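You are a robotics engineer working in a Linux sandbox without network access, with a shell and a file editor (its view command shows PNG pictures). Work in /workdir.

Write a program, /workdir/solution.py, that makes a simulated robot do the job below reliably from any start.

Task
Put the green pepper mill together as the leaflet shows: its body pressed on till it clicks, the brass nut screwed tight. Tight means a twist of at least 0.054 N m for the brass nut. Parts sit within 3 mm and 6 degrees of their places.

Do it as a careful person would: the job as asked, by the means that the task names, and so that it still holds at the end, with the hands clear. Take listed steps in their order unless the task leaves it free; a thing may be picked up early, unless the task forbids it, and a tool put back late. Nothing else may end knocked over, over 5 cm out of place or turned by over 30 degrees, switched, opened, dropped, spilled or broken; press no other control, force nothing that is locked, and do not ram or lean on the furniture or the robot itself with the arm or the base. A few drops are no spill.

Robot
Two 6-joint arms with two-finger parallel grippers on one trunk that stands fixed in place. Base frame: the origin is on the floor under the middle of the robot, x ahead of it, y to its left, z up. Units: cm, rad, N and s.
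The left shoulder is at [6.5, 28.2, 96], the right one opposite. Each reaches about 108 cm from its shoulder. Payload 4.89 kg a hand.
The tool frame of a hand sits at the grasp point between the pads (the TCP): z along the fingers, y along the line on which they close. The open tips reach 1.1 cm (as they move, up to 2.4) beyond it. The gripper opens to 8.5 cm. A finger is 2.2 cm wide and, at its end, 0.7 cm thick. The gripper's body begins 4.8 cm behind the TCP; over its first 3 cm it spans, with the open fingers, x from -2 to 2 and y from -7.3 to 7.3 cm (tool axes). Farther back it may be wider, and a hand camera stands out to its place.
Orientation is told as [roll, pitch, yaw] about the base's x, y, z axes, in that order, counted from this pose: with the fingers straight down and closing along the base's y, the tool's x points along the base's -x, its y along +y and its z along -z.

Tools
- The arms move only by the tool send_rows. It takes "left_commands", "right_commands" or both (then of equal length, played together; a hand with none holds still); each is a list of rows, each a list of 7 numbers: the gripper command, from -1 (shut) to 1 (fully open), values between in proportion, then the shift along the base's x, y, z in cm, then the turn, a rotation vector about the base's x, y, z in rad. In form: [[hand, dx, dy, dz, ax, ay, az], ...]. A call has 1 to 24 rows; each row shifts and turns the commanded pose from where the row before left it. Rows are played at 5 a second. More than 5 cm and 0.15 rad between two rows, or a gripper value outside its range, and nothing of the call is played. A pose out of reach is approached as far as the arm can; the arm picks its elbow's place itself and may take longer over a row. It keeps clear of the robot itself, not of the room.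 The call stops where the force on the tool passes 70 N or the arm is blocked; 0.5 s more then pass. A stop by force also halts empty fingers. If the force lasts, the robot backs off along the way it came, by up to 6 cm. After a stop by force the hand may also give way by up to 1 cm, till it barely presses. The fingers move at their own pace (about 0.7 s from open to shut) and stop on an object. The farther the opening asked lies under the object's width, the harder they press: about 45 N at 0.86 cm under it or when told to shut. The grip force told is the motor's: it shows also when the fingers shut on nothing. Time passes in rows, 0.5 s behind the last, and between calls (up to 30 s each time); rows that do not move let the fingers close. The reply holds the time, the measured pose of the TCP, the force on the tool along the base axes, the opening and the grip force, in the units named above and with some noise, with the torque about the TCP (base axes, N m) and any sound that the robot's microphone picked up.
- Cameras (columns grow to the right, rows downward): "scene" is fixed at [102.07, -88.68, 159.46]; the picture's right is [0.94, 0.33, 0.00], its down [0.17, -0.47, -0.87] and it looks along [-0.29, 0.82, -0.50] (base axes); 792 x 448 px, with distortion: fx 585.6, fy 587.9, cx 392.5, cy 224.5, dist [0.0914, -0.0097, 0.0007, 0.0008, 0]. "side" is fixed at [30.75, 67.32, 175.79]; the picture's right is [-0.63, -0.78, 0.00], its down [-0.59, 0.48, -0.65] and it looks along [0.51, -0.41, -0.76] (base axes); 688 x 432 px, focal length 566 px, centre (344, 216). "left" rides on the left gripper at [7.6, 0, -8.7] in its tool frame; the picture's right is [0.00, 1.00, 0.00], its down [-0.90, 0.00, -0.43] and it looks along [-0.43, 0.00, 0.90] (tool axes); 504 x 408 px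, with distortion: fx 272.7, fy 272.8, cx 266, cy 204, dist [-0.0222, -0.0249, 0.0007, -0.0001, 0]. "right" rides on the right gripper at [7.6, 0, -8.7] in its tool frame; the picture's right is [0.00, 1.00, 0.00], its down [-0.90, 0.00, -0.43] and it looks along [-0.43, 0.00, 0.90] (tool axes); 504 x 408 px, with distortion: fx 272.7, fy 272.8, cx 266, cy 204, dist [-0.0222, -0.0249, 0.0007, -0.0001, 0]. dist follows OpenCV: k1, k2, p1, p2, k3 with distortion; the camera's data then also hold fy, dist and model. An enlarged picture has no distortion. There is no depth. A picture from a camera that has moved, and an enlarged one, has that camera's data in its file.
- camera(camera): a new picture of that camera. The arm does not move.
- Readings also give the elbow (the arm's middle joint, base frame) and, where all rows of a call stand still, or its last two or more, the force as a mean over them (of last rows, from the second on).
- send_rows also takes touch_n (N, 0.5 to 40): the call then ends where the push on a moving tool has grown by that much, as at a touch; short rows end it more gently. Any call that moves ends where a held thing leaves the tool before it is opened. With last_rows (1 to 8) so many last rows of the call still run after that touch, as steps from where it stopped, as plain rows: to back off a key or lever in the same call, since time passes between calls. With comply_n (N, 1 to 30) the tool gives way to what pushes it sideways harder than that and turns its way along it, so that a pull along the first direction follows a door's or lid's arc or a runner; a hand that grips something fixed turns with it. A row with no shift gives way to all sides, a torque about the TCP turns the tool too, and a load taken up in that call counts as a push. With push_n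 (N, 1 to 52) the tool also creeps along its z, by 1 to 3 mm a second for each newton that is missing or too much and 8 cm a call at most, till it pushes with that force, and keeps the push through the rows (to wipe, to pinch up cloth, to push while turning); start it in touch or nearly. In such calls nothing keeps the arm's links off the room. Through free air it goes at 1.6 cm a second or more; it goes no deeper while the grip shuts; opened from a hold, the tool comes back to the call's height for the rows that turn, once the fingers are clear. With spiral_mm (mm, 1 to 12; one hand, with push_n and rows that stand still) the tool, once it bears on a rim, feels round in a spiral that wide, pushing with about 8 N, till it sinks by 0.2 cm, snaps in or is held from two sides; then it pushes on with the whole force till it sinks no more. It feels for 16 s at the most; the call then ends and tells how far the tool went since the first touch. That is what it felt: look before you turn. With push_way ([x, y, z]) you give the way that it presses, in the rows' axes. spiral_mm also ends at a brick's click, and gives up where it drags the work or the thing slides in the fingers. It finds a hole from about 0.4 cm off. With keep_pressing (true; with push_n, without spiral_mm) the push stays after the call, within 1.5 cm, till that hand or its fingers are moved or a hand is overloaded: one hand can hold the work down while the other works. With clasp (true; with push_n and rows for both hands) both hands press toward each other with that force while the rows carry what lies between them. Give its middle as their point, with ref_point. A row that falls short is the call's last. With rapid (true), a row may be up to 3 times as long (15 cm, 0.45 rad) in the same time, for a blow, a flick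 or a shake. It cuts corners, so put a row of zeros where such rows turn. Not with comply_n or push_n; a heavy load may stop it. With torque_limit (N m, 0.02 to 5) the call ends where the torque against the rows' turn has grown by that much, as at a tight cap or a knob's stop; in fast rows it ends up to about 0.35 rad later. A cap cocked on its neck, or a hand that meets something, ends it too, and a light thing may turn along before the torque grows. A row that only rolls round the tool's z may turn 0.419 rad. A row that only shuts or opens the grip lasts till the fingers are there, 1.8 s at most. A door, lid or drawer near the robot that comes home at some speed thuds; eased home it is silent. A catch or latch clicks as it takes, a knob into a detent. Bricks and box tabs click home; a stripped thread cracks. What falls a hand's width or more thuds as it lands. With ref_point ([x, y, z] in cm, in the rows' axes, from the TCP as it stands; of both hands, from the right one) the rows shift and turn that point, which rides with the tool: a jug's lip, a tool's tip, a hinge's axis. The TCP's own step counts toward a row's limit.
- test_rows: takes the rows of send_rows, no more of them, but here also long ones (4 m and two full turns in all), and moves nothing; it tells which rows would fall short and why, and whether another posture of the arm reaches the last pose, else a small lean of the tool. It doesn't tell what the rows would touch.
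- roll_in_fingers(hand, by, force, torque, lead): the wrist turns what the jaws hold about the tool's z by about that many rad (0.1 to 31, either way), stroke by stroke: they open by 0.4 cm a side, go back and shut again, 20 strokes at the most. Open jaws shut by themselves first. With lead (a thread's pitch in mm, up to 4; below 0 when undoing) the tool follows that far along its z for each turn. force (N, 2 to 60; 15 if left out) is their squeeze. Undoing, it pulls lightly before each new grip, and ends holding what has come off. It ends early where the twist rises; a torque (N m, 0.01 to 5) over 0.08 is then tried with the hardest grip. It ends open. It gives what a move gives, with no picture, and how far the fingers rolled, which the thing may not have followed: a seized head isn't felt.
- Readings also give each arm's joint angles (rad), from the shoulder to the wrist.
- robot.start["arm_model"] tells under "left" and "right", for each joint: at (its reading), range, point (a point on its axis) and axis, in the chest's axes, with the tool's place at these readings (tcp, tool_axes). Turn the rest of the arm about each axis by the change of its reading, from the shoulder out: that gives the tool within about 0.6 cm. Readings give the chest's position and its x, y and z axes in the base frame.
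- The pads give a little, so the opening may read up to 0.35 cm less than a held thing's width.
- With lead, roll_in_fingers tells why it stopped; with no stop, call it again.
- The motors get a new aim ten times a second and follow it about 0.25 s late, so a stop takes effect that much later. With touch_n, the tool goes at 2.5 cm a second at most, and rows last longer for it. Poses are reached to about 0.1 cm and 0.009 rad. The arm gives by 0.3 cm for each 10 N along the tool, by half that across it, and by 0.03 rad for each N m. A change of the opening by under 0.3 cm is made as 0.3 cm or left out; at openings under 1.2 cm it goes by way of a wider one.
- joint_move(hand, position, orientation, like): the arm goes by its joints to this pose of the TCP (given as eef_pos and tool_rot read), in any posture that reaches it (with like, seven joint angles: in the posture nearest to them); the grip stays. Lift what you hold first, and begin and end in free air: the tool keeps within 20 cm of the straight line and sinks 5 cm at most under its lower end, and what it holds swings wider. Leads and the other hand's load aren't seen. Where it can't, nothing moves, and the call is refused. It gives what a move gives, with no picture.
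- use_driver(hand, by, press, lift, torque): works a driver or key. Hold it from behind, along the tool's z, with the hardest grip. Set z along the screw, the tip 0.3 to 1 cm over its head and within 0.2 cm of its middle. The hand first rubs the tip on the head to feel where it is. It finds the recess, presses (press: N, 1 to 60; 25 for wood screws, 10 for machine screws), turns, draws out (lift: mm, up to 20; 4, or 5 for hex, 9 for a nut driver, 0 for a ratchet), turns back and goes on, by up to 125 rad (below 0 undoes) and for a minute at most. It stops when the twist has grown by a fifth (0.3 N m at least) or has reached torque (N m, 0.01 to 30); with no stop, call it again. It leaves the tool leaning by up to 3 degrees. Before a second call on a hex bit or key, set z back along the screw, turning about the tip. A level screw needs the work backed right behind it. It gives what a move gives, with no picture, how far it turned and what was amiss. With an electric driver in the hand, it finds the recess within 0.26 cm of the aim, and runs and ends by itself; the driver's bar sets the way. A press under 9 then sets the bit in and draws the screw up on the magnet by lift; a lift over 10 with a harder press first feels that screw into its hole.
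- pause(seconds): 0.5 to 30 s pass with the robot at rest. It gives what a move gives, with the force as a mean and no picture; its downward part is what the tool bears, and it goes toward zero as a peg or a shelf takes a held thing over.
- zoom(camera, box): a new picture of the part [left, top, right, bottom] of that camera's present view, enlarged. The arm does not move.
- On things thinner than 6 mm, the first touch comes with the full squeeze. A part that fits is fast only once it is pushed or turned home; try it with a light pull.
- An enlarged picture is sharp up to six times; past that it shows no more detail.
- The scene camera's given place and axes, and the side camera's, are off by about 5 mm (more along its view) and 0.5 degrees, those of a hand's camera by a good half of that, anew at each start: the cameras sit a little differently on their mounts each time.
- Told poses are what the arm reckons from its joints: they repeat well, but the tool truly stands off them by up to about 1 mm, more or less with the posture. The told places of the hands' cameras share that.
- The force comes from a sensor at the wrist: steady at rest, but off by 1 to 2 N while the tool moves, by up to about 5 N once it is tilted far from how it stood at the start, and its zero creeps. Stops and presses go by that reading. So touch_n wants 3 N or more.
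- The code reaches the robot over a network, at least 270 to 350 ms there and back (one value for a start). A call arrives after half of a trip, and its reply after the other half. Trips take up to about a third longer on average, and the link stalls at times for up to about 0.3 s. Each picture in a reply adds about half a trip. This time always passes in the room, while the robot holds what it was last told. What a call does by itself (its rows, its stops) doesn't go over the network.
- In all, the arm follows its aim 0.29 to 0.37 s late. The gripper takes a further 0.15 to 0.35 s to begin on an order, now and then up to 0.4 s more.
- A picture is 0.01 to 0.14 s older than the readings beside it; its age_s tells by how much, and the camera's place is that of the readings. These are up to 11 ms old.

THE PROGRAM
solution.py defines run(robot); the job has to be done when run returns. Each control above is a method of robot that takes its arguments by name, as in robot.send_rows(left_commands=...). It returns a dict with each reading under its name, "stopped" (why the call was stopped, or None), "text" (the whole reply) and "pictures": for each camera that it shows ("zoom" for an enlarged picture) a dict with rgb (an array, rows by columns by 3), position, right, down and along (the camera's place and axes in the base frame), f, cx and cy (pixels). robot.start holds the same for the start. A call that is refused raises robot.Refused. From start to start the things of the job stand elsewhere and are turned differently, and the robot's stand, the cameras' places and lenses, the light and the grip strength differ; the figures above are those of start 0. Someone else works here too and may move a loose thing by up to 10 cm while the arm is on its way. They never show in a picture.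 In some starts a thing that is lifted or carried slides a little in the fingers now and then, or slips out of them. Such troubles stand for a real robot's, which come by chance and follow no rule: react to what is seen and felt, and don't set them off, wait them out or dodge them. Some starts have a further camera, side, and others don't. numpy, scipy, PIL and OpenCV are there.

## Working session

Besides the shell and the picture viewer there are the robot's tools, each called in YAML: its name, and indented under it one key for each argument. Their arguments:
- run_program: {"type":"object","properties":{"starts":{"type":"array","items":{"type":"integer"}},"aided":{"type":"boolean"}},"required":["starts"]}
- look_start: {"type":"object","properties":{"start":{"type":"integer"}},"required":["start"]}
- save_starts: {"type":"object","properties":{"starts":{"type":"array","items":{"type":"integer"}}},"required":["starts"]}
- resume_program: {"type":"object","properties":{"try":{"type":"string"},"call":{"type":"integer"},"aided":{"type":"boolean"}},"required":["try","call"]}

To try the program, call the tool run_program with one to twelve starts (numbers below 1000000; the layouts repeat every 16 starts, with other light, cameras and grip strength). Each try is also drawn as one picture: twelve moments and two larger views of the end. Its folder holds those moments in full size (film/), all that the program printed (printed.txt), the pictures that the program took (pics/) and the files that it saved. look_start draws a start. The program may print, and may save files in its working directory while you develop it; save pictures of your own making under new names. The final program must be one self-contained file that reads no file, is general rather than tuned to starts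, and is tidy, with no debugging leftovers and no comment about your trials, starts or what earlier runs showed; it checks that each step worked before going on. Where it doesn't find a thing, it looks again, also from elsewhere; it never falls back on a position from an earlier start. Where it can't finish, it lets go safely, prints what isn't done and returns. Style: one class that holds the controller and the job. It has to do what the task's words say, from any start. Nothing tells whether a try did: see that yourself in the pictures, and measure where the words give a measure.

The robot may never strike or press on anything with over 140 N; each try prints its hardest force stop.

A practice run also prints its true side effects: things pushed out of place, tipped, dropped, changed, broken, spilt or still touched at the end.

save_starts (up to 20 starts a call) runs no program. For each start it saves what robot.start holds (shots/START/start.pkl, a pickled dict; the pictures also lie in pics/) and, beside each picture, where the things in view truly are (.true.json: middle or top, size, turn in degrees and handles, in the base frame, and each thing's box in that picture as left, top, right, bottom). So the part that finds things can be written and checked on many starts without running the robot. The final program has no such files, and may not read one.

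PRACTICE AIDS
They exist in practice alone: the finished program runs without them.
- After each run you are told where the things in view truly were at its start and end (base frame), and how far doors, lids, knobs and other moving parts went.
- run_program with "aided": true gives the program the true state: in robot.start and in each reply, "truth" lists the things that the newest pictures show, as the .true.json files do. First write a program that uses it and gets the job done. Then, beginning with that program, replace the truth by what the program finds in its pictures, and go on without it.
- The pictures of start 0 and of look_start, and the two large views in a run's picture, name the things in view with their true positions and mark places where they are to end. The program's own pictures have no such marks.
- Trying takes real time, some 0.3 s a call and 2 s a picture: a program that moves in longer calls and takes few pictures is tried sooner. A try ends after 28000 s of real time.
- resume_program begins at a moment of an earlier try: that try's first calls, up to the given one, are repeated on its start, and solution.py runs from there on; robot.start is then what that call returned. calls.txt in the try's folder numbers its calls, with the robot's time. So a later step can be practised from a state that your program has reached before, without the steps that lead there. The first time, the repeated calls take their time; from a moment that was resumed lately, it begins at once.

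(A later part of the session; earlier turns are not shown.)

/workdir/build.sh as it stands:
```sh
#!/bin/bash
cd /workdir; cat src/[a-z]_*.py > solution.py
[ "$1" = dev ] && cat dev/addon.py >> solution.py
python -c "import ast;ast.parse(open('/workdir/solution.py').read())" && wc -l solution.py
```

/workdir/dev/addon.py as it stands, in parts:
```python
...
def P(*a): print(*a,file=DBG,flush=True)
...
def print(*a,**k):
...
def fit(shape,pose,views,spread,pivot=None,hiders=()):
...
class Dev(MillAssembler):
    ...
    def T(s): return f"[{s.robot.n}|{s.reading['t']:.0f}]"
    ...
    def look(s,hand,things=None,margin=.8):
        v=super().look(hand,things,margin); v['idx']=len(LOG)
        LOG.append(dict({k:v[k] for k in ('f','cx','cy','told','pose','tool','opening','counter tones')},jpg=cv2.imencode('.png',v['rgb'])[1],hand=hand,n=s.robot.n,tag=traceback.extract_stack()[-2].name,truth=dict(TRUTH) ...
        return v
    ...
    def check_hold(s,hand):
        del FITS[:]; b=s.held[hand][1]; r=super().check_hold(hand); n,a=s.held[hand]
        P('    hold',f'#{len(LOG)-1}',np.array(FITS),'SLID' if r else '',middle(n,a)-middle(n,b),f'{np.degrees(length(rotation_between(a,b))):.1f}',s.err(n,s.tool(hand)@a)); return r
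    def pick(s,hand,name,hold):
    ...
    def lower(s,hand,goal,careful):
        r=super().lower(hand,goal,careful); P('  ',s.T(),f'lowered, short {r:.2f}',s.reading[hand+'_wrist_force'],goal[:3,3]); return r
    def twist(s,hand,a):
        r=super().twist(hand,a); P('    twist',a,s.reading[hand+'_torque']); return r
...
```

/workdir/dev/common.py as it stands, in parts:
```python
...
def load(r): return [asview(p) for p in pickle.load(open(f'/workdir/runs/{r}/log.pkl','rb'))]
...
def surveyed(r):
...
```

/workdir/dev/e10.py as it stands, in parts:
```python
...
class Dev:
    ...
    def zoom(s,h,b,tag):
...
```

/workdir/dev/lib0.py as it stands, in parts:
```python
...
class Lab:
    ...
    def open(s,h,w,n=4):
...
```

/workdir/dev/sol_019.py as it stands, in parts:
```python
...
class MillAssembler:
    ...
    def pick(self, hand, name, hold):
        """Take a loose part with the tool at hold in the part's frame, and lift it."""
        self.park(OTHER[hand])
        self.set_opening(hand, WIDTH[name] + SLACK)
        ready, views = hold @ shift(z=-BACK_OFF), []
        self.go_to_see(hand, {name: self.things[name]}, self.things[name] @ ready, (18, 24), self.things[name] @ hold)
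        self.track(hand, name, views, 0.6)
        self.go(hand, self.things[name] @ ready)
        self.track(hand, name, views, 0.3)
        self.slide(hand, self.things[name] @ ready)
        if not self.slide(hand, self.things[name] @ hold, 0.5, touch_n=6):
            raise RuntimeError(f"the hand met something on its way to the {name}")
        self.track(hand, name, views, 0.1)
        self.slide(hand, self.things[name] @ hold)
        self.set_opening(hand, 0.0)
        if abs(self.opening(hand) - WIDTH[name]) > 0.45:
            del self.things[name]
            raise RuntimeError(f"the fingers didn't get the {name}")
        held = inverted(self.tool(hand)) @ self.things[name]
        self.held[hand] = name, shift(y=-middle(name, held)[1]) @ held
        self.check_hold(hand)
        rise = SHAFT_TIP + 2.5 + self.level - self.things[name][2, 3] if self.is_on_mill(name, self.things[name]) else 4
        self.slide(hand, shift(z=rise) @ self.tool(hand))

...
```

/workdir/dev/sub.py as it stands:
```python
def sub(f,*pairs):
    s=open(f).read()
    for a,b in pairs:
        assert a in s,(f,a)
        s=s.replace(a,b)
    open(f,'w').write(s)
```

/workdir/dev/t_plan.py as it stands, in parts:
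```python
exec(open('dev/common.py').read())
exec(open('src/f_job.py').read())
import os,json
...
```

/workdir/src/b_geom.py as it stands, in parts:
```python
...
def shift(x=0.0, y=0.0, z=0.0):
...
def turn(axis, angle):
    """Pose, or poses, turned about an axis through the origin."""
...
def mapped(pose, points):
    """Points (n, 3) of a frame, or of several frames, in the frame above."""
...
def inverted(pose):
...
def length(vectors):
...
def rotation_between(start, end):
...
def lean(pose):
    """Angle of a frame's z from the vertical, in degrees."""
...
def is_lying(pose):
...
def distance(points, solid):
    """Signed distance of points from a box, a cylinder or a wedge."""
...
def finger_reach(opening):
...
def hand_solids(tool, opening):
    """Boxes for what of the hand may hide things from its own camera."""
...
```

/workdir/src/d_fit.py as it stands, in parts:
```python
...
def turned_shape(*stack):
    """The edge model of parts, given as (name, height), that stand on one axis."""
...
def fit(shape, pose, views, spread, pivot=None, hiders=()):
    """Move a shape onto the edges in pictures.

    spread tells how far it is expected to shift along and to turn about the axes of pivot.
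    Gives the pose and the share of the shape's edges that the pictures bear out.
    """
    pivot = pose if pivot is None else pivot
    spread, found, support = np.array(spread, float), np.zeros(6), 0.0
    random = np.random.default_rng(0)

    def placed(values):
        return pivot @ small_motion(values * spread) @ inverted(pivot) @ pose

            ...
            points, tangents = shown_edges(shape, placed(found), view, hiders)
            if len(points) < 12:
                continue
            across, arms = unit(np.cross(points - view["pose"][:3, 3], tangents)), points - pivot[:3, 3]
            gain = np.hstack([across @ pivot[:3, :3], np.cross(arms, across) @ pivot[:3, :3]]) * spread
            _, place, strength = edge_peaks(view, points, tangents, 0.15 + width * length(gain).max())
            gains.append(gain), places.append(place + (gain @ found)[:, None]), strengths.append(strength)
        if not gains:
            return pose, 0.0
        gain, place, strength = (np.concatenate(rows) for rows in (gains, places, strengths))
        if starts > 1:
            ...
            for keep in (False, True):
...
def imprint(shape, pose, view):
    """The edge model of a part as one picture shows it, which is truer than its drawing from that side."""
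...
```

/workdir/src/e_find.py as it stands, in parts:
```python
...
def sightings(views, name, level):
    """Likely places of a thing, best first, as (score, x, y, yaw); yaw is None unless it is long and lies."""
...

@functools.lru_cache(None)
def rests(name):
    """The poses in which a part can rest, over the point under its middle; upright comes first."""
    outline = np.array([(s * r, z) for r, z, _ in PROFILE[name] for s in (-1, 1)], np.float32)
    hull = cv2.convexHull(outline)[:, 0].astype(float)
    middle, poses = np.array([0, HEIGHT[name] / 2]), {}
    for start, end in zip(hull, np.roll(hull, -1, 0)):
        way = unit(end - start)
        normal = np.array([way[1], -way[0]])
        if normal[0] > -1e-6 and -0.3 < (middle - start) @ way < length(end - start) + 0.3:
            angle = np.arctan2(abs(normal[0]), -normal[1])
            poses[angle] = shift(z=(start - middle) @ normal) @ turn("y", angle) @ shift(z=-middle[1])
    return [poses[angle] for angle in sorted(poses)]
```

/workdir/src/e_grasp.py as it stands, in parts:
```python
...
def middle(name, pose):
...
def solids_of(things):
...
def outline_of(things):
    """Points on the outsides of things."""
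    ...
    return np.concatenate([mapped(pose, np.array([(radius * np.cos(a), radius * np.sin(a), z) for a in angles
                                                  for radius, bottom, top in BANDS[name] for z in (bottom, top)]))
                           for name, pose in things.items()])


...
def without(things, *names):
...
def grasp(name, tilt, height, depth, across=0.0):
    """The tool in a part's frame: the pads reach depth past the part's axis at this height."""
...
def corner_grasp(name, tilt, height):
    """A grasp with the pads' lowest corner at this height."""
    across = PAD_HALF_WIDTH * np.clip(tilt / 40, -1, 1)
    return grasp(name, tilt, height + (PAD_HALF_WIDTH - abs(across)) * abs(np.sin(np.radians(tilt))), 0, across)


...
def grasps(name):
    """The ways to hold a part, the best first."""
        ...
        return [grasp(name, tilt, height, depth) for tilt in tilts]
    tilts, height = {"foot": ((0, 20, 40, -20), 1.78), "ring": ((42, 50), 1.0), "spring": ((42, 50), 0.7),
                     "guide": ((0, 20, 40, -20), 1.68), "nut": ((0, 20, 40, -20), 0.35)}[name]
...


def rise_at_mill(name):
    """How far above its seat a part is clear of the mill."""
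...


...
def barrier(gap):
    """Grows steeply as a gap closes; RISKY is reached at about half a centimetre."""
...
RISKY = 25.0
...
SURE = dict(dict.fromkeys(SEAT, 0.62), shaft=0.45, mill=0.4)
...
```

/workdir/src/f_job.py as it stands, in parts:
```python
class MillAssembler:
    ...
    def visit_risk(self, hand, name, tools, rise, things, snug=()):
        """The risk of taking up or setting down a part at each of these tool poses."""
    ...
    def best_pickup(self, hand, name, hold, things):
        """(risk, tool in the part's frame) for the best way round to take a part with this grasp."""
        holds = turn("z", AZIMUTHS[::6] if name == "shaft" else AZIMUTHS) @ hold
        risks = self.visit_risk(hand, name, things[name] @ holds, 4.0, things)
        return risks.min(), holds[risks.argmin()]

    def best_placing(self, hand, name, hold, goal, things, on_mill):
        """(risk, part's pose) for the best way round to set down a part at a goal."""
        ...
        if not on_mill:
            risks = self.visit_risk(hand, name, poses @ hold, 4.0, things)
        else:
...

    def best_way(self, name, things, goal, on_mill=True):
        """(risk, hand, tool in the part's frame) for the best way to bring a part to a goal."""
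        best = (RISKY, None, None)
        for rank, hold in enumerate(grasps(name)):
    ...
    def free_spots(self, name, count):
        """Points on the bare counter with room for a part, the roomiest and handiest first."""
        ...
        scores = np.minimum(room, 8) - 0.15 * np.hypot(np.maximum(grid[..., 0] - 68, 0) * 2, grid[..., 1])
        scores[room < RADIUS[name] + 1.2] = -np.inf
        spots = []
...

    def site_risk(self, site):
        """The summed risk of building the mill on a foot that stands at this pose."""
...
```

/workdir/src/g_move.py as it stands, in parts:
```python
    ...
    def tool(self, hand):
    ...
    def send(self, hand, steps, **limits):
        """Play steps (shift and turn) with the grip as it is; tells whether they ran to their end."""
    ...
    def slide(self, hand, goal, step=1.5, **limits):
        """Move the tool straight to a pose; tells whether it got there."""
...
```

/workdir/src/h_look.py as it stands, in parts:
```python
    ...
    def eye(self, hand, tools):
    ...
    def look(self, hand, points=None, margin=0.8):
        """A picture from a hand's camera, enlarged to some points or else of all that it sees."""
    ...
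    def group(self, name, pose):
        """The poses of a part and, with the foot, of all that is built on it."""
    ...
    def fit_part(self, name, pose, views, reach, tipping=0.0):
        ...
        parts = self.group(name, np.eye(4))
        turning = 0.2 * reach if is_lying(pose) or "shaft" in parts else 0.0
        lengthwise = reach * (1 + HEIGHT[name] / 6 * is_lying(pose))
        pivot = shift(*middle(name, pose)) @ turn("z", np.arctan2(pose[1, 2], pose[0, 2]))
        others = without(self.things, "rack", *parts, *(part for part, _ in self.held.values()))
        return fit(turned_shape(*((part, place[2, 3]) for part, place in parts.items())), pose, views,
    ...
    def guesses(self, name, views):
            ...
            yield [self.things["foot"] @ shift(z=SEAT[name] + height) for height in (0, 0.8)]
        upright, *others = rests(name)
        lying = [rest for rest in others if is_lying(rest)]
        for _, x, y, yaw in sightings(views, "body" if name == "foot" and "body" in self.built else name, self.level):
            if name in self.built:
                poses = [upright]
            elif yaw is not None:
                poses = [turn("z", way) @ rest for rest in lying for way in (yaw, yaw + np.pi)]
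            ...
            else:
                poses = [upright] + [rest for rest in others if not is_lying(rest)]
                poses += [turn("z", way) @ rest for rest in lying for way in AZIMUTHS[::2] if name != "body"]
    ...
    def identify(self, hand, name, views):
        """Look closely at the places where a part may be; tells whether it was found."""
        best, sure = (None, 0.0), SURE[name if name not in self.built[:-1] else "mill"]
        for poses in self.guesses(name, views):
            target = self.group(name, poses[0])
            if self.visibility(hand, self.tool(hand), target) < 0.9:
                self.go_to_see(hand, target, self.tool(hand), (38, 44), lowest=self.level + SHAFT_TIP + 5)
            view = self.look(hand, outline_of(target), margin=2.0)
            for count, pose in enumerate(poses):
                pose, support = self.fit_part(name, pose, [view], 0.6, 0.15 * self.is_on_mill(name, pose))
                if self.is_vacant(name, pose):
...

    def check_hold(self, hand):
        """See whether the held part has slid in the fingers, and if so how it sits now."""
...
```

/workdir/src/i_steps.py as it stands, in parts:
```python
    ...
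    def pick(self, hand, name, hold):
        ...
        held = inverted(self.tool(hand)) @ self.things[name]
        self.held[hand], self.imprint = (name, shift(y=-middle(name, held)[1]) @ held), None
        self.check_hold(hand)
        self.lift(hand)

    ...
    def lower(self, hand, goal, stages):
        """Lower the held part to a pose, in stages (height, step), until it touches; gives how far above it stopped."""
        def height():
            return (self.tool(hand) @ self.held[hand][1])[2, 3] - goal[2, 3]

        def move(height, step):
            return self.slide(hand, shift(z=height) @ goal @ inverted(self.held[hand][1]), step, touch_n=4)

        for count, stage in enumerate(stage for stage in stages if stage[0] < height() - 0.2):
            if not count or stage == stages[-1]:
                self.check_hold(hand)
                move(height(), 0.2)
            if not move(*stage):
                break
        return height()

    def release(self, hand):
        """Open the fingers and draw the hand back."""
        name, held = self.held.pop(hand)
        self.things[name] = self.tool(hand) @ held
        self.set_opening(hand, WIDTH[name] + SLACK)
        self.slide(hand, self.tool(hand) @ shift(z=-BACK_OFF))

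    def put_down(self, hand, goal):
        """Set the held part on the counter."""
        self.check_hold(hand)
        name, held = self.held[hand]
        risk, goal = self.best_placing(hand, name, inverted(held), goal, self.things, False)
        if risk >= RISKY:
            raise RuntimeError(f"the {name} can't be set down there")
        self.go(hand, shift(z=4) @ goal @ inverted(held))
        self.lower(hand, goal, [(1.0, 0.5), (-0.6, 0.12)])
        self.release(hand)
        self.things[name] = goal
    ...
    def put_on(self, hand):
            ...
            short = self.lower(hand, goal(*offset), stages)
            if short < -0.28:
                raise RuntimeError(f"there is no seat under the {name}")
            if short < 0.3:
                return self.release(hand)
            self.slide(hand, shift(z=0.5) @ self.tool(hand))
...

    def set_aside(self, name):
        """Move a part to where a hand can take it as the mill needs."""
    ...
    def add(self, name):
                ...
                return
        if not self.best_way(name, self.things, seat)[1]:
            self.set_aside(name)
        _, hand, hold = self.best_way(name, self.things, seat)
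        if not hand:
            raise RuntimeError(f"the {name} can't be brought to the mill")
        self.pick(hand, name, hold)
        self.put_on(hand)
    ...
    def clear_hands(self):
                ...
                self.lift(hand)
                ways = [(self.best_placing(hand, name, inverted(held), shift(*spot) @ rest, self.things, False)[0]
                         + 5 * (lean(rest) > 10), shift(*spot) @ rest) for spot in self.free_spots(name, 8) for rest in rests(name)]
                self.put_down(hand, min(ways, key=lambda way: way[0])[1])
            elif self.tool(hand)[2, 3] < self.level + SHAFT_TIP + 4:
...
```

resume_program:
  try: "022_start0"
  call: 85
  aided: true

```text
start 0: the program ran to its end; ended at 167 s after 2 calls; force stops 0; side effects: gm shaft is still touched; picture: runs/023_start0/film.png
truly, at the start (base frame, cm): mill foot middle [82.5, 7.3, 91.3], turned -104.0 degrees; mill shaft middle [90.5, -10.0, 99.7], turned -90.0 degrees; grinding ring middle [87.2, 19.5, 90.9], turned -161.0 degrees; mill spring middle [81.2, -18.9, 91.2], turned -92.0 degrees; shaft guide middle [71.6, 19.5, 91.3], turned 53.0 degrees; green mill top middle [72.6, 3.8, 92.2], turned 130.0 degrees; green mill body middle [78.8, -9.2, 92.7], turned 110.0 degrees; brass nut middle [83.5, 0.8, 90.8], turned 7.0 degrees; dish cloth middle [81.7, -33.2, 90.1], its own corners [[69.6, -20.8, 90.3], [69.1, -44.4, 90.1], [93.0, -45.1, 90.1], [93.5, -21.4, 90.1]], 100% lying open; shaft rack middle [90.5, -10.0, 90.9], turned -90.0 degrees; leaflet middle [82.2, 46.9, 103.3], turned -89.0 degrees
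truly, at the end (base frame, cm): mill foot middle [73.7, 12.3, 91.3], turned 91.0 degrees; mill shaft middle [73.9, 12.3, 99.6], turned -60.0 degrees; grinding ring middle [87.2, 19.5, 90.9], turned -161.0 degrees; mill spring middle [81.2, -18.9, 91.2], turned -92.0 degrees; shaft guide middle [71.6, 19.5, 91.3], turned 53.0 degrees; green mill top middle [72.6, 3.8, 92.2], turned 130.0 degrees; green mill body middle [78.8, -9.2, 92.7], turned 110.0 degrees; brass nut middle [83.5, 0.8, 90.8], turned 7.0 degrees; shaft rack middle [90.5, -10.0, 90.9], turned -90.0 degrees; leaflet middle [82.2, 46.9, 103.3], turned -89.0 degrees; frying pan middle [111.0, 11.0, 94.3], turned -102.0 degrees; salt mill middle [108.0, 39.0, 96.3], turned -90.0 degrees; salt mill head middle [108.0, 39.0, 105.2], turned to 0.0 degrees (shut 0.0, open 360.0)
truly, parts that move: salt mill head turns from 0 (shut) to 360 (open) degrees: 0 at the start, 0 to 0 on the way, 0 at the end; salt mill nut turns from 0 (shut) to 180 (open) degrees: 0 at the start, 0 to 0 on the way, 0 at the end; kitchen scale tare button slides from 0 (shut) to 2 (open) mm: -0 at the start, -0 to -0 on the way, -0 at the end; kettle switch turns from 0 (shut) to 14 (open) degrees: 0 at the start, 0 to 0 on the way, 0 at the end
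start 147.4 [73.05, 11.84, 99.44] [-0.007, -0.7, 0.534] [-1.1, 0.5, 0.4] stopped in row 7 (right hand): the force on the tool changed by as much as was asked; the commanded pose now lies on the row's line, as far along as the tool got
spiral 165.9 [73.02, 11.77, 98.51] [0.01, -0.721, 0.515] [1.1, 8.1, 8.5] None
 [0.517, 0.686, 0.0, 1.384, 2.789, 1.562, 0.002]
right_elbow: [29.08, -28.11, 128.91]
right joints allow a turn about the tool's z of: [2.967, -2.967]
the right tool went since the first touch: [-0.01, -0.04, -0.05]
chest position: [-0.01, 0.01, 96.01]
chest axes: [[1.0, 0.0, 0.0001], [0.0, 1.0, -0.0001], [-0.0001, 0.0001, 1.0]]
[('mill foot', [73.7, 12.3, 91.3], 0), ('mill shaft', [73.9, 12.3, 99.6], 2)]
```

resume_program:
  try: "022_start2"
  call: 86
  aided: true

```text
start 2: the program ran to its end; ended at 152 s after 2 calls; force stops 0; side effects: gm shaft is still touched; picture: runs/024_start2/film.png
truly, at the start (base frame, cm): mill foot middle [81.8, 5.8, 91.3], turned -6.0 degrees; mill shaft middle [85.5, -5.0, 99.7], turned -90.0 degrees; grinding ring middle [65.0, 17.0, 90.9], turned 167.0 degrees; mill spring middle [75.0, -0.5, 91.2], turned 56.0 degrees; shaft guide middle [68.1, -4.2, 91.3], turned -24.0 degrees; green mill top middle [74.2, 15.2, 92.2], turned -161.0 degrees; green mill body middle [67.1, 5.8, 92.7], turned 168.0 degrees; brass nut middle [84.5, 23.0, 90.8], turned -151.0 degrees; dish cloth middle [76.7, -28.2, 90.1], its own corners [[64.6, -15.8, 90.3], [64.1, -39.4, 90.1], [88.0, -40.1, 90.1], [88.5, -16.4, 90.1]], 100% lying open; leaflet middle [75.3, 50.7, 103.3], turned -87.0 degrees; shaft rack middle [85.5, -5.0, 90.9], turned -90.0 degrees
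truly, at the end (base frame, cm): mill foot middle [67.9, -10.7, 91.3], turned 127.0 degrees; mill shaft middle [67.6, -10.9, 99.6], turned -75.0 degrees; grinding ring middle [65.0, 17.0, 90.9], turned 167.0 degrees; mill spring middle [75.0, -0.5, 91.2], turned 56.0 degrees; shaft guide middle [68.1, -4.2, 91.3], turned -24.0 degrees; green mill top middle [74.2, 15.2, 92.2], turned -161.0 degrees; green mill body middle [67.1, 5.8, 92.7], turned 168.0 degrees; brass nut middle [84.5, 23.0, 90.8], turned -151.0 degrees; shaft rack middle [85.5, -5.0, 90.9], turned -90.0 degrees; dish cloth middle [76.7, -28.2, 90.1], its own corners [[64.6, -15.8, 90.3], [64.1, -39.4, 90.1], [88.0, -40.1, 90.1], [88.5, -16.4, 90.1]], 100% lying open; oven glove middle [100.1, -28.9, 91.4], turned -85.0 degrees
truly, parts that move: salt mill head turns from 0 (shut) to 360 (open) degrees: 0 at the start, 0 to 0 on the way, 0 at the end; salt mill nut turns from 0 (shut) to 180 (open) degrees: 0 at the start, 0 to 0 on the way, 0 at the end; kettle switch turns from 0 (shut) to 14 (open) degrees: 0 at the start, 0 to 0 on the way, 0 at the end
start 147.4 [66.87, -10.88, 99.68] [0.005, -0.756, 0.255] [-0.9, 0.4, 2.2] stopped in row 8 (right hand): the force on the tool changed by as much as was asked; the commanded pose now lies on the row's line, as far along as the tool got
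spiral 151.6 [66.86, -11.07, 98.67] [0.005, -0.747, 0.256] [-2.0, 0.3, 2.7] stopped in row 4 (right hand): it sank and bears again, or is held from two sides; the commanded pose is now the measured one
n about the tool's z of: [2.967, -2.967]
the right tool went since the first touch: [0.01, -0.18, -0.99]
chest position: [-0.0, 0.01, 95.99]
chest axes: [[1.0, 0.0, 0.0], [0.0, 1.0, 0.0], [0.0, 0.0, 1.0]]
stopped in row 4 (right hand): it sank and bears again, or is held from two sides; the commanded pose is now the measured one
[('mill foot', [67.9, -10.7, 91.3], 0), ('mill shaft', [67.6, -10.9, 99.6], 3)]
```

```bash
cd /workdir && sed -n '40,48p' runs/022_start4/calls.txt | cut -c1-100 | tr '\n' ';'; python - <<'E'
import pickle
L=pickle.load(open('runs/022_start4/log.pkl','rb')); print(L[23]['n'])
E
cat > solution.py <<'E'
import numpy as np
def run(robot):
    for k in range(8):
        r=robot.send_rows(left_commands=[[-1,0,0,.5,0,0,0]])
        z=robot.zoom(camera='left',box=[150,60,380,246]); tr=z['truth']; tr=tr['things'] if isinstance(tr,dict) else tr
        print(r['left_eef_pos'][2],r['left_opening'],r['left_grip_force'],r['left_wrist_force'],[(t['centre'],t['tilt']) for t in tr if t['name'] in('mill foot',)],(r['stopped'] or '')[:60])
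E
```

```text
40 69.6 s send_rows;41 70.0 s zoom;42 71.7 s send_rows;43 73.9 s send_rows;44 74.2 s zoom;45 76.1 s send_rows;46 77.9 s pause;47 79.4 s send_rows;48 81.6 s send_rows;44
```

resume_program:
  try: "022_start4"
  call: 44
  aided: true

```text
start 4: the program ran to its end; ended at 88 s after 16 calls; force stops 0; side effects: none; picture: runs/025_start4/film.png
truly, at the start (base frame, cm): mill foot middle [82.7, 0.9, 91.3], turned 141.0 degrees; mill shaft middle [82.0, -15.8, 99.7], turned -126.0 degrees; grinding ring middle [80.2, -7.2, 90.9], turned 165.0 degrees; mill spring middle [83.5, 8.2, 91.2], turned -85.0 degrees; shaft guide middle [70.9, 17.3, 91.3], turned 174.0 degrees; green mill top middle [72.0, -12.0, 92.2], turned -112.0 degrees; green mill body middle [84.6, 15.1, 92.7], turned -169.0 degrees; brass nut middle [73.1, 4.2, 90.8], turned -156.0 degrees; shaft rack middle [82.0, -15.8, 90.9], turned -126.0 degrees; dish cloth middle [81.7, -33.2, 90.1], its own corners [[69.6, -20.8, 90.3], [69.1, -44.4, 90.1], [93.0, -45.1, 90.1], [93.5, -21.4, 90.1]], 100% lying open; leaflet middle [83.0, 44.0, 103.3], turned -90.0 degrees
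truly, at the end (base frame, cm): mill foot middle [82.7, 0.9, 91.3], turned 143.0 degrees; mill shaft middle [82.0, -15.8, 99.7], turned -126.0 degrees; grinding ring middle [80.2, -7.2, 90.9], turned 165.0 degrees; mill spring middle [83.5, 8.2, 91.2], turned -85.0 degrees; shaft guide middle [70.9, 17.3, 91.3], turned 174.0 degrees; green mill top middle [72.0, -12.0, 92.2], turned -112.0 degrees; green mill body middle [84.6, 15.1, 92.7], turned -169.0 degrees; brass nut middle [73.1, 4.2, 90.8], turned -156.0 degrees; shaft rack middle [82.0, -15.8, 90.9], turned -126.0 degrees; frying pan middle [111.0, 11.0, 94.3], turned -102.0 degrees; dish cloth middle [81.7, -33.2, 90.1], its own corners [[69.6, -20.8, 90.3], [69.1, -44.4, 90.1], [93.0, -45.1, 90.1], [93.5, -21.4, 90.1]], 100% lying open; oven glove middle [105.1, -33.9, 91.4], turned -85.0 degrees; leaflet middle [83.0, 44.0, 103.3], turned -90.0 degrees
truly, parts that move: salt mill head turns from 0 (shut) to 360 (open) degrees: 0 at the start, 0 to 0 on the way, 0 at the end; salt mill nut turns from 0 (shut) to 180 (open) degrees: 0 at the start, 0 to 0 on the way, 0 at the end
94.55 4.47 32.4 [1.0, 0.8, -3.1] [([82.7, 0.9, 91.7], 0)] 
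95.2 4.47 32.2 [1.4, 0.3, -2.7] [([82.7, 0.9, 92.3], 0)] 
95.78 3.03 1.7 [1.6, 0.6, 0.4] [([82.7, 0.9, 91.3], 0)] stopped in row 1 (left hand): the held thing left the tool; 
96.28 0.0 21.7 [1.1, 0.5, -0.2] [([82.7, 0.9, 91.3], 0)] 
96.82 0.0 21.7 [1.4, 0.6, -0.2] [([82.7, 0.9, 91.3], 0)] 
97.25 0.0 21.3 [1.1, 0.5, -0.3] [([82.7, 0.9, 91.3], 0)] 
97.73 0.0 22.1 [1.0, 0.6, -0.6] [([82.7, 0.9, 91.3], 0)] 
98.34 0.0 22.0 [1.1, 0.9, -0.1] [([82.7, 0.9, 91.3], 0)]
```

```bash
cd /workdir
grep "identify body" runs/022_start5/dbg.txt | head -4; grep -A3 "identify body False" runs/022_start5/dbg.txt | head -0; python - <<'E'
import json
d=json.load(open('shots/0/pics/000_scene.true.json'))
print([(t['name'],t['size']) for t in (d['things'] if isinstance(d,dict) else d) if 'rack' in t['name']])
E
python dev/show.py 022_start5 raw 7 10 13 14 15 16
```

```text
[31|55] identify body False #13+4 [0.24 0.23 0.18] true [71.9, 6.0, 95.6]
[54|92] identify body False #28+3 [0.18 0.16 0.15] true [71.9, 6.0, 95.6]
[84|148] identify body False #44+3 [0.25 0.18 0.17] true [71.9, 6.0, 95.6]
[104|177] identify body True #58+2 [0.76 0.26 0.12] err[ 0.22 -0.    0.12] lean 0/0
[('shaft rack', [7.0, 6.0, 1.8])]
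```

View /workdir/pics/a.png

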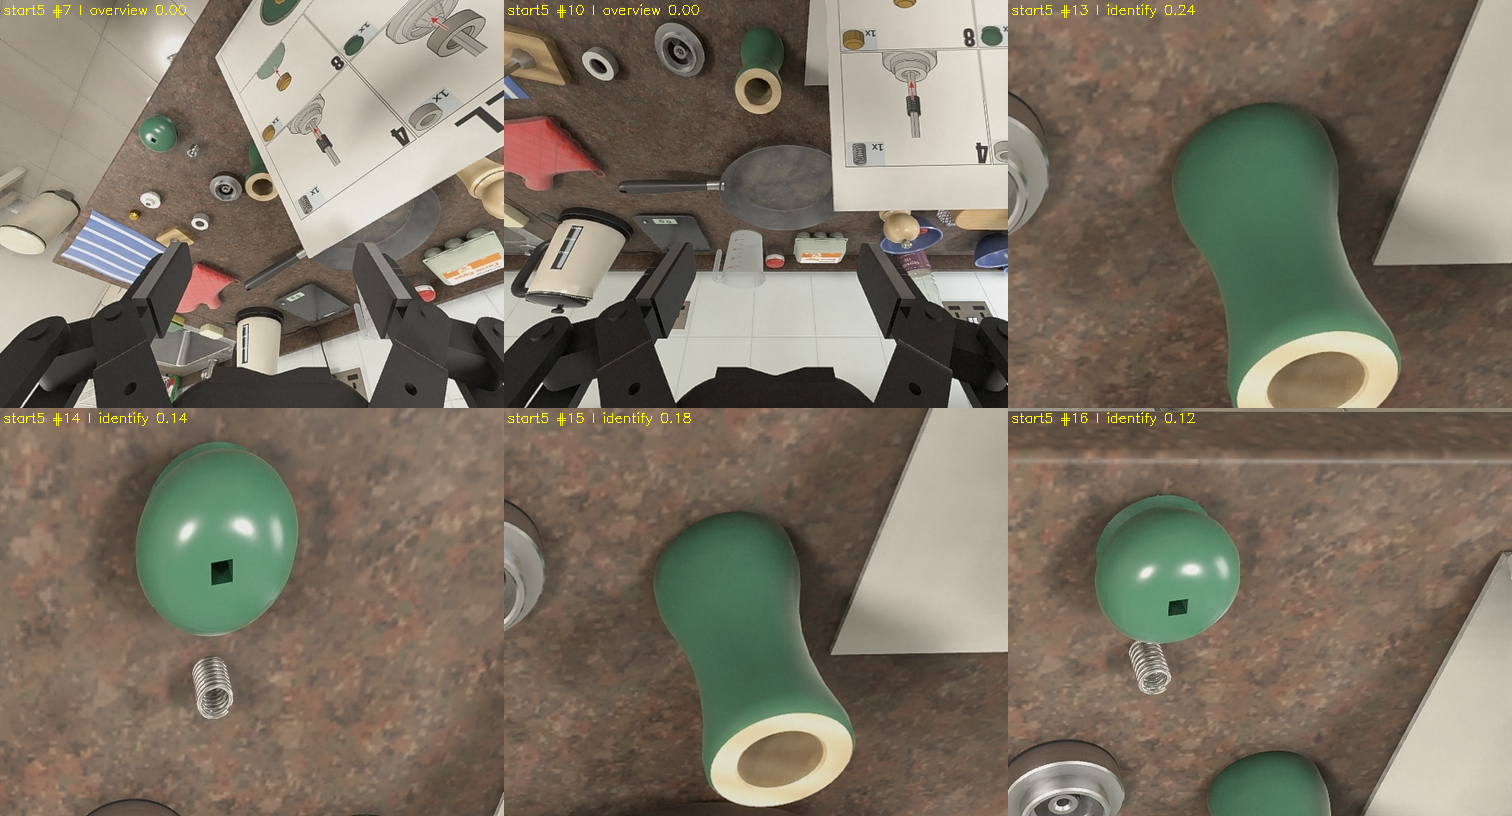

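```bash
cd /workdir && cat > dev/t_guess.py <<'E'
exec(open('/workdir/dev/common.py').read())
for r in ['021_start%d'%s for s in (0,1,2,3,4,6,7)]+['022_start5','019_start10']:
    L,V=surveyed(r); tr=L[12]['truth']; out=[]
    for n in ('shaft','body','top','foot','guide','ring','nut','spring'):
        c=np.array(tr[n]['centre']); o=''
        for vs in (V,V[:5],V[5:]):
            S=sightings(vs,n,90.1); S=[(k,np.hypot(g[1]-c[0],g[2]-c[1])) for k,g in enumerate(S) if (g[3] is not None)==(tr[n]['tilt']>45)]
            k,d=min(S,key=lambda a:a[1]) if S else (9,99)
            o+=f'{d:.1f}'+(f'({k})' if k else '')+' '
        out.append(n+' '+o)
    print(r[4:],'|'.join(out))
E
python dev/t_guess.py
```

```text
start0 shaft 0.2 0.2 0.4 |body 0.6 0.1 1.7 |top 0.4 0.5 0.1 |foot 0.3 0.3 0.3 |guide 0.3 0.3 0.1 |ring 0.4(1) 0.4(1) 0.3(1) |nut 0.1 0.1 0.1 |spring 0.1 0.2 0.1 
start1 shaft 0.2 0.4 0.2 |body 0.4 2.0 0.4 |top 0.4 0.4 0.4 |foot 0.4 0.4 0.0 |guide 0.1 0.2 0.1 |ring 0.5(1) 0.3(1) 0.5 |nut 0.1 0.1 0.1 |spring 0.1 0.1(1) 0.2 
start2 shaft 0.4 0.5 0.4 |body 0.9 0.7 1.2 |top 0.2 0.5 0.2 |foot 0.3 0.3 0.3 |guide 0.2 0.4 0.2 |ring 0.2(1) 0.5(1) 0.4(1) |nut 0.0 0.2 0.0 |spring 0.4 0.2 0.0 
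start3 shaft 0.2 0.2 0.1 |body 0.7 0.6 1.0 |top 0.0 0.4 0.2 |foot 0.1 0.1 0.1 |guide 0.1 0.3 0.1 |ring 0.6(1) 0.6(1) 0.7(1) |nut 0.3 0.5 0.3 |spring 0.2 0.3 0.2 
start4 shaft 0.1 0.2 0.3 |body 2.2 2.4 2.2 |top 0.0 0.0 0.4 |foot 0.3 0.2 0.2 |guide 0.2 0.3 0.2 |ring 0.6(1) 0.6 0.4(1) |nut 0.3 0.3 0.1 |spring 0.3 0.3 0.1 
start6 shaft 0.4 0.4 0.4 |body 0.3 1.1 0.1 |top 0.2 0.6 0.2 |foot 0.3 0.4 0.3 |guide 0.3 0.3 0.2 |ring 0.3 0.3(1) 0.3 |nut 0.2 0.4 0.2 |spring 0.1 0.1(1) 0.1 
start7 shaft 0.1 0.2 0.1 |body 1.6(1) 2.0(2) 1.5(1) |top 0.2 0.5 0.2 |foot 0.2 0.4 0.2 |guide 0.2 0.2 0.1 |ring 0.3(1) 0.2(1) 0.3(1) |nut 0.2 0.2 0.1 |spring 0.1 0.1 0.1 
start5 shaft 0.3 0.3 0.3 |body 2.0(2) 1.9(1) 2.2(1) |top 0.1 0.3 0.4 |foot 0.0 0.0 0.3 |guide 0.2 0.2 0.2 |ring 0.3(1) 0.3(1) 0.4(1) |nut 0.3 0.3 0.2 |spring 0.2 0.3 0.2(3) 
start10 shaft 0.1 0.3 0.1 |body 1.3(2) 0.2(2) 1.3(1) |top 0.2 0.2 0.2 |foot 0.2 0.2 0.1(1) |guide 0.2 0.2 0.2 |ring 0.4(1) 0.6(2) 0.2(1) |nut 0.3 0.4 0.2 |spring 0.0 0.0 0.0 
```

```bash
cd /workdir && python - <<'E'
import sys,re; sys.path.insert(0,'dev')
from sub import sub
sub('src/d_fit.py',('            return pose, 0.0\n','            return pose, np.nan\n'),
 ("Gives the pose and the share of the shape's edges that the pictures bear out.","Gives the pose and its support: the share of the shape's edges that the pictures bear out (nan if all are hidden)."))
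sub('src/e_grasp.py',('np.clip(tilt / 40, -1, 1)','np.clip(tilt / 28, -1, 1)'),('"foot": ((0, 20, 40, -20), 1.78)','"foot": ((0, 20, 40, -20), 1.72)'),('1.68)','1.63)'),
('def rise_at_mill','''@functools.lru_cache(None)
def all_grasps(name):
    """Those, and further ways that only serve to move a part or to turn it over."""
    if name in ("foot", "guide"):
        return grasps(name)
    height, depth = {"shaft": (7.0, 0.45), "ring": (0.9, 0.6), "spring": (1.75, 0.42), "body": (6.3, 1.2),
                     "top": (2.4, 1.3), "nut": (1.0, 0.45)}[name]
    more = [grasp(name, tilt, height, depth, across) for tilt in (50, 130) for across in (-0.7, 0, 0.7)]
    more += [grasp(name, 90, height, depth)]
    if HEIGHT[name] < 5:
        more += [corner_grasp(name, tilt, HEIGHT[name] / 4) for tilt in (0, 20, -20)]
        more += [grasp(name, 180, min(height, HEIGHT[name] / 2), depth)]
    return grasps(name) + more


def rise_at_mill'''))
sub('src/e_find.py',('''    return [poses[angle] for angle in sorted(poses)]
''','''    return [poses[angle] for angle in sorted(poses) if name != "shaft" or is_lying(poses[angle])]
'''),('over the point under its middle; upright comes first.','over the point under its middle, the most upright first.'))
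sub('src/f_job.py',('''        risks = self.visit_risk(hand, name, things[name] @ holds, 4.0, things)
''','''        tools = things[name] @ holds
        sight = np.linspace(self.eye(hand, tools), things[name][:3, 3] + 0.3 * UP, 20)
        hidden = np.any([distance(sight, solid).min(0) < 0 for solid in solids_of(without(things, name))], 0)
        risks = self.visit_risk(hand, name, tools, 4.0, things) + 2.0 * hidden
'''),
('self.visit_risk(hand, name, poses @ hold, 4.0, things)','self.visit_risk(hand, name, shift(z=0.3) @ poses @ hold, 4.0, things)'),
('''    def best_way(self, name, things, goal, on_mill=True):
        """(risk, hand, tool in the part's frame) for the best way to bring a part to a goal."""
''','''    def best_way(self, name, things, goal, on_mill=True):
        """(risk, hand, tool in the part's frame) for the best way to bring a part to a goal in one go."""
'''),
('''    def site_risk''','''    def resting_places(self, name):
        """(cost, pose) for places where a part may be set down; standing is better than lying."""
        return [(5.0 * is_lying(rest), shift(*spot) @ rest) for spot in self.free_spots(name, 6) for rest in rests(name)
                if lean(rest) < 120]

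    def site_risk'''),
('scores[room < RADIUS[name] + 1.2]','scores[room < max(RADIUS[name], HEIGHT[name] / 3) + 1.2]'))
sub('src/h_look.py',
('''        lengthwise = reach * (1 + HEIGHT[name] / 6 * is_lying(pose))
''','''        lengthwise = reach * (4 if name == "shaft" and is_lying(pose) else 1)
'''),
('turning = 0.2 * reach if','turning = min(0.2 * reach, 0.14) if'),
('''others = without(self.things, "rack", *parts, *(part for part, _ in self.held.values()))''','''others = without(self.things, *parts, *(part for part, _ in self.held.values()), "rack" * (name == "shaft"))'''),
('''        upright, *others = rests(name)
        lying = [rest for rest in others if is_lying(rest)]
''','''        lying = [rest for rest in rests(name) if is_lying(rest)]
'''),('poses = [upright]\n','poses = [np.eye(4)]\n'),
('poses = [upright] + [rest for rest in others if not is_lying(rest)]','poses = [rest for rest in rests(name) if not is_lying(rest)]'),
('''        best, sure = (None, 0.0), SURE[name if name not in self.built[:-1] else "mill"]
''','''        best, sure = (None, 0.0), SURE[name if name not in self.built[:-1] else "mill"]
        reach = 1.4 if "body" in self.group(name, np.eye(4)) else 0.6
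'''),('outline_of(target), margin=2.0)','outline_of(target), margin=1 + 2 * reach)'),('[view], 0.6, 0.15','[view], reach, 0.15'),
)
s=open('src/h_look.py').read()
a=s.index('    def check_hold')
s=s[:a]+'''    def picture_of_hold(self, hand):
        name, held = self.held[hand]
        points = outline_of({name: np.eye(4)}) * [1, 1, min(1, 8 / HEIGHT[name])]
        view = self.look(hand, mapped(self.tool(hand) @ held, points), margin=0.8)
        view["hiders"] = hand_solids(view["tool"], view["opening"]) + solids_of(without(self.things, name, "rack" * (name == "shaft")))
        return view

    def learn_hold(self, hand):
        """Note how a part that has just been gripped looks between the fingers."""
        view, (name, held) = self.picture_of_hold(hand), self.held[hand]
        shape = turned_shape((name, 0.0))
        pose, _ = fit(shape, view["tool"] @ held, [view], (0.02, 0.04, 0.02, 0.004, 0.004, 0.004), view["tool"])
        self.held[hand], self.imprint = (name, inverted(view["tool"]) @ pose), imprint(shape, pose, view)

    def check_hold(self, hand):
        """See how the held part sits now: as before, slid along its axis, or slid and turned between the pads."""
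        view, (name, held) = self.picture_of_hold(hand), self.held[hand]
        contact = view["tool"] @ shift(z=finger_reach(WIDTH[name]) - 0.8) @ turn("y", np.arctan2(held[0, 2], held[2, 2]))
        fits = [fit(self.imprint, view["tool"] @ held, [view], spread, contact) for spread in (
            (0.01, 0.03, 0.01, 0.003, 0.003, 0.003), (0.03, 0.03, 0.35, 0.003, 0.005, 0.003), (0.35, 0.04, 0.35, 0.02, 0.15, 0.02))]
        pose, _ = fits[np.argmax([support - 0.06 * k for k, (_, support) in enumerate(np.nan_to_num(f[1]) and f or f for f in fits)])]
        self.held[hand] = name, inverted(view["tool"]) @ pose
'''
s=s.replace("np.argmax([support - 0.06 * k for k, (_, support) in enumerate(np.nan_to_num(f[1]) and f or f for f in fits)])","np.argmax(np.nan_to_num([support for _, support in fits]) - [0, 0.05, 0.12])")
open('src/h_look.py','w').write(s)
sub('src/i_steps.py',('''        self.held[hand], self.imprint = (name, shift(y=-middle(name, held)[1]) @ held), None
        self.check_hold(hand)
''','''        self.held[hand] = name, shift(y=-middle(name, held)[1]) @ held
        self.learn_hold(hand)
'''),
('''        risk, goal = self.best_placing(hand, name, inverted(held), goal, self.things, False)
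        if risk >= RISKY:
            raise RuntimeError(f"the {name} can't be set down there")
        self.go(hand, shift(z=4) @ goal @ inverted(held))
        self.lower(hand, goal, [(1.0, 0.5), (-0.6, 0.12)])
''','''        risk, above = self.best_placing(hand, name, inverted(held), shift(z=0.7) @ goal, self.things, False)
        if risk >= RISKY:
            raise RuntimeError(f"the {name} can't be set down there")
        goal = shift(z=-0.7) @ above
        self.go(hand, shift(z=4) @ goal @ inverted(held))
        self.lower(hand, goal, [(1.5, 0.5), (-1.0, 0.12)])
'''),
('''            if short < -0.28:
''','''            if name == "shaft" and 0.3 < short < 1.5:
                short = self.feel_for_hole(hand, goal())
            if short < -0.28:
'''),('            if short < 0.3:\n','            if short < (1.0 if name == "spring" else 0.3):\n'),
('''        def height():
            return (self.tool(hand) @ self.held[hand][1])[2, 3] - goal[2, 3]

        def move(height, step):
            return self.slide(hand, shift(z=height) @ goal @ inverted(self.held[hand][1]), step, touch_n=4)

        for count, stage in enumerate(stage for stage in stages if stage[0] < height() - 0.2):
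            if not count or stage == stages[-1]:
                self.check_hold(hand)
                move(height(), 0.2)
            if not move(*stage):
                break
        return height()
''','''        def move(height, step):
            return self.slide(hand, shift(z=height) @ goal @ inverted(self.held[hand][1]), step, touch_n=4)

        for count, stage in enumerate(stage for stage in stages if stage[0] < self.height_over(hand, goal) - 0.2):
            if not count or stage == stages[-1]:
                self.check_hold(hand)
                move(self.height_over(hand, goal), 0.2)
            if not move(*stage):
                break
        return self.height_over(hand, goal)

    def height_over(self, hand, goal):
        return (self.tool(hand) @ self.held[hand][1])[2, 3] - goal[2, 3]

    def feel_for_hole(self, hand, goal):
        """Press the held part lightly down the hole's chamfer, or else feel round for it; gives the height left."""
        for search in ({}, {"spiral_mm": 4}):
            if self.height_over(hand, goal) > 0.3:
                self.send(hand, np.zeros((8, 6)), push_n=7, push_way=[0, 0, -1], **search)
        return max(self.height_over(hand, goal), 0.0)
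'''),
('''                ways = [(self.best_placing(hand, name, inverted(held), shift(*spot) @ rest, self.things, False)[0]
                         + 5 * (lean(rest) > 10), shift(*spot) @ rest) for spot in self.free_spots(name, 8) for rest in rests(name)]
''','''                ways = [(cost + self.best_placing(hand, name, inverted(held), shift(z=0.7) @ goal, self.things, False)[0], goal)
                        for cost, goal in self.resting_places(name)]
'''),
('''        if not self.best_way(name, self.things, seat)[1]:
            self.set_aside(name)
        _, hand, hold = self.best_way(name, self.things, seat)
        if not hand:
            raise RuntimeError(f"the {name} can't be brought to the mill")
''','''        for moves_left in (2, 1, 0):
            _, hand, hold = self.best_way(name, self.things, seat)
            if hand:
                break
            if not moves_left:
                raise RuntimeError(f"the {name} can't be brought to the mill")
            self.set_aside(name, seat)
'''))
s=open('src/i_steps.py').read()
a=s.index('    def set_aside'); b=s.index('    def add')
s=s[:a]+'''    def set_aside(self, name, seat):
        """Move or turn a part so that a hand can take it as its seat needs."""
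        pickups = [(*self.best_pickup(hand, name, hold, self.things), hand) for hold in all_grasps(name) for hand in SIDE]
        pickups = sorted((way for way in pickups if way[0] < RISKY), key=lambda way: way[0])[:12]
        best = (np.inf, None, None, None)
        for cost, goal in self.resting_places(name):
            cost += 2 * self.best_way(name, dict(self.things, **{name: goal}), seat)[0]
            for risk, hold, hand in pickups:
                if cost + risk < best[0]:
                    placing = self.best_placing(hand, name, hold, goal, self.things, False)[0]
                    if placing < RISKY:
                        best = min(best, (cost + risk + placing, hand, hold, goal), key=lambda way: way[0])
        _, hand, hold, goal = best
        if not hand:
            raise RuntimeError(f"no hand can get at the {name}")
        self.pick(hand, name, hold)
        self.put_down(hand, goal)

'''+s[b:]
open('src/i_steps.py','w').write(s)
s=open('dev/addon.py').read()
s=s.replace("'SLID' if r else ''","'SLID' if length(middle(n,a)-middle(n,b))>.06 or length(rotation_between(a,b))>.02 else ''")
s=s.replace("    def twist(","""    def feel_for_hole(s,hand,goal):
        r=super().feel_for_hole(hand,goal); P('  ',s.T(),f'felt, short {r:.2f}',s.reading[hand+'_wrist_force']); return r
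    def twist(""")
s=s.replace("tag=traceback.extract_stack()[-2].name","tag=traceback.extract_stack()[-2].name.replace('picture_of_','')")
open('dev/addon.py','w').write(s)
E
./build.sh dev; python - <<'E'
exec(open('/workdir/dev/common.py').read())
for n in SEAT: print(n,[(round(lean(r)),round(middle(n,r)[2],2)) for r in rests(n)])
E
```

```text
1635 solution.py
foot [(0, np.float64(1.3)), (90, np.float64(3.1)), (180, np.float64(1.3))]
shaft [(93, np.float64(0.7))]
ring [(0, np.float64(0.9)), (90, np.float64(1.79)), (180, np.float64(0.9))]
spring [(0, np.float64(1.2)), (90, np.float64(0.69)), (180, np.float64(1.2))]
body [(0, np.float64(5.6)), (91, np.float64(2.74)), (180, np.float64(5.6))]
guide [(0, np.float64(1.25)), (43, np.float64(1.79)), (67, np.float64(1.77)), (90, np.float64(1.9)), (138, np.float64(1.46)), (180, np.float64(1.25))]
top [(0, np.float64(2.2)), (80, np.float64(2.68)), (102, np.float64(2.75)), (133, np.float64(2.63)), (163, np.float64(2.34)), (178, np.float64(2.2))]
nut [(0, np.float64(0.8)), (89, np.float64(1.08)), (128, np.float64(1.12)), (180, np.float64(0.8))]
```

```bash
cd /workdir && python - <<'E'
import sys,re; sys.path.insert(0,'dev')
from sub import sub
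sub('src/f_job.py',('''            risks = self.visit_risk(hand, name, shift(z=0.3) @ poses @ hold, 4.0, things)
''','''            outline = mapped(poses, outline_of({name: np.eye(4)}))
            gaps = [distance(outline, solid) for solid in solids_of(without(things, name)) + self.furniture]
            risks = barrier(np.min([*gaps, outline[..., 0] - self.edge], axis=(0, 2)))
            risks += self.visit_risk(hand, name, shift(z=0.3) @ poses @ hold, 4.0, things)
'''))
sub('src/e_grasp.py',('''for radius, bottom, top in BANDS[name] for z in (bottom, top)]))''','''for radius, bottom, top in BANDS[name]
                                                  for z in np.linspace(bottom, top, 2 + int((top - bottom) / 4))]))'''))
E
./build.sh dev
```

```text
1639 solution.py
```

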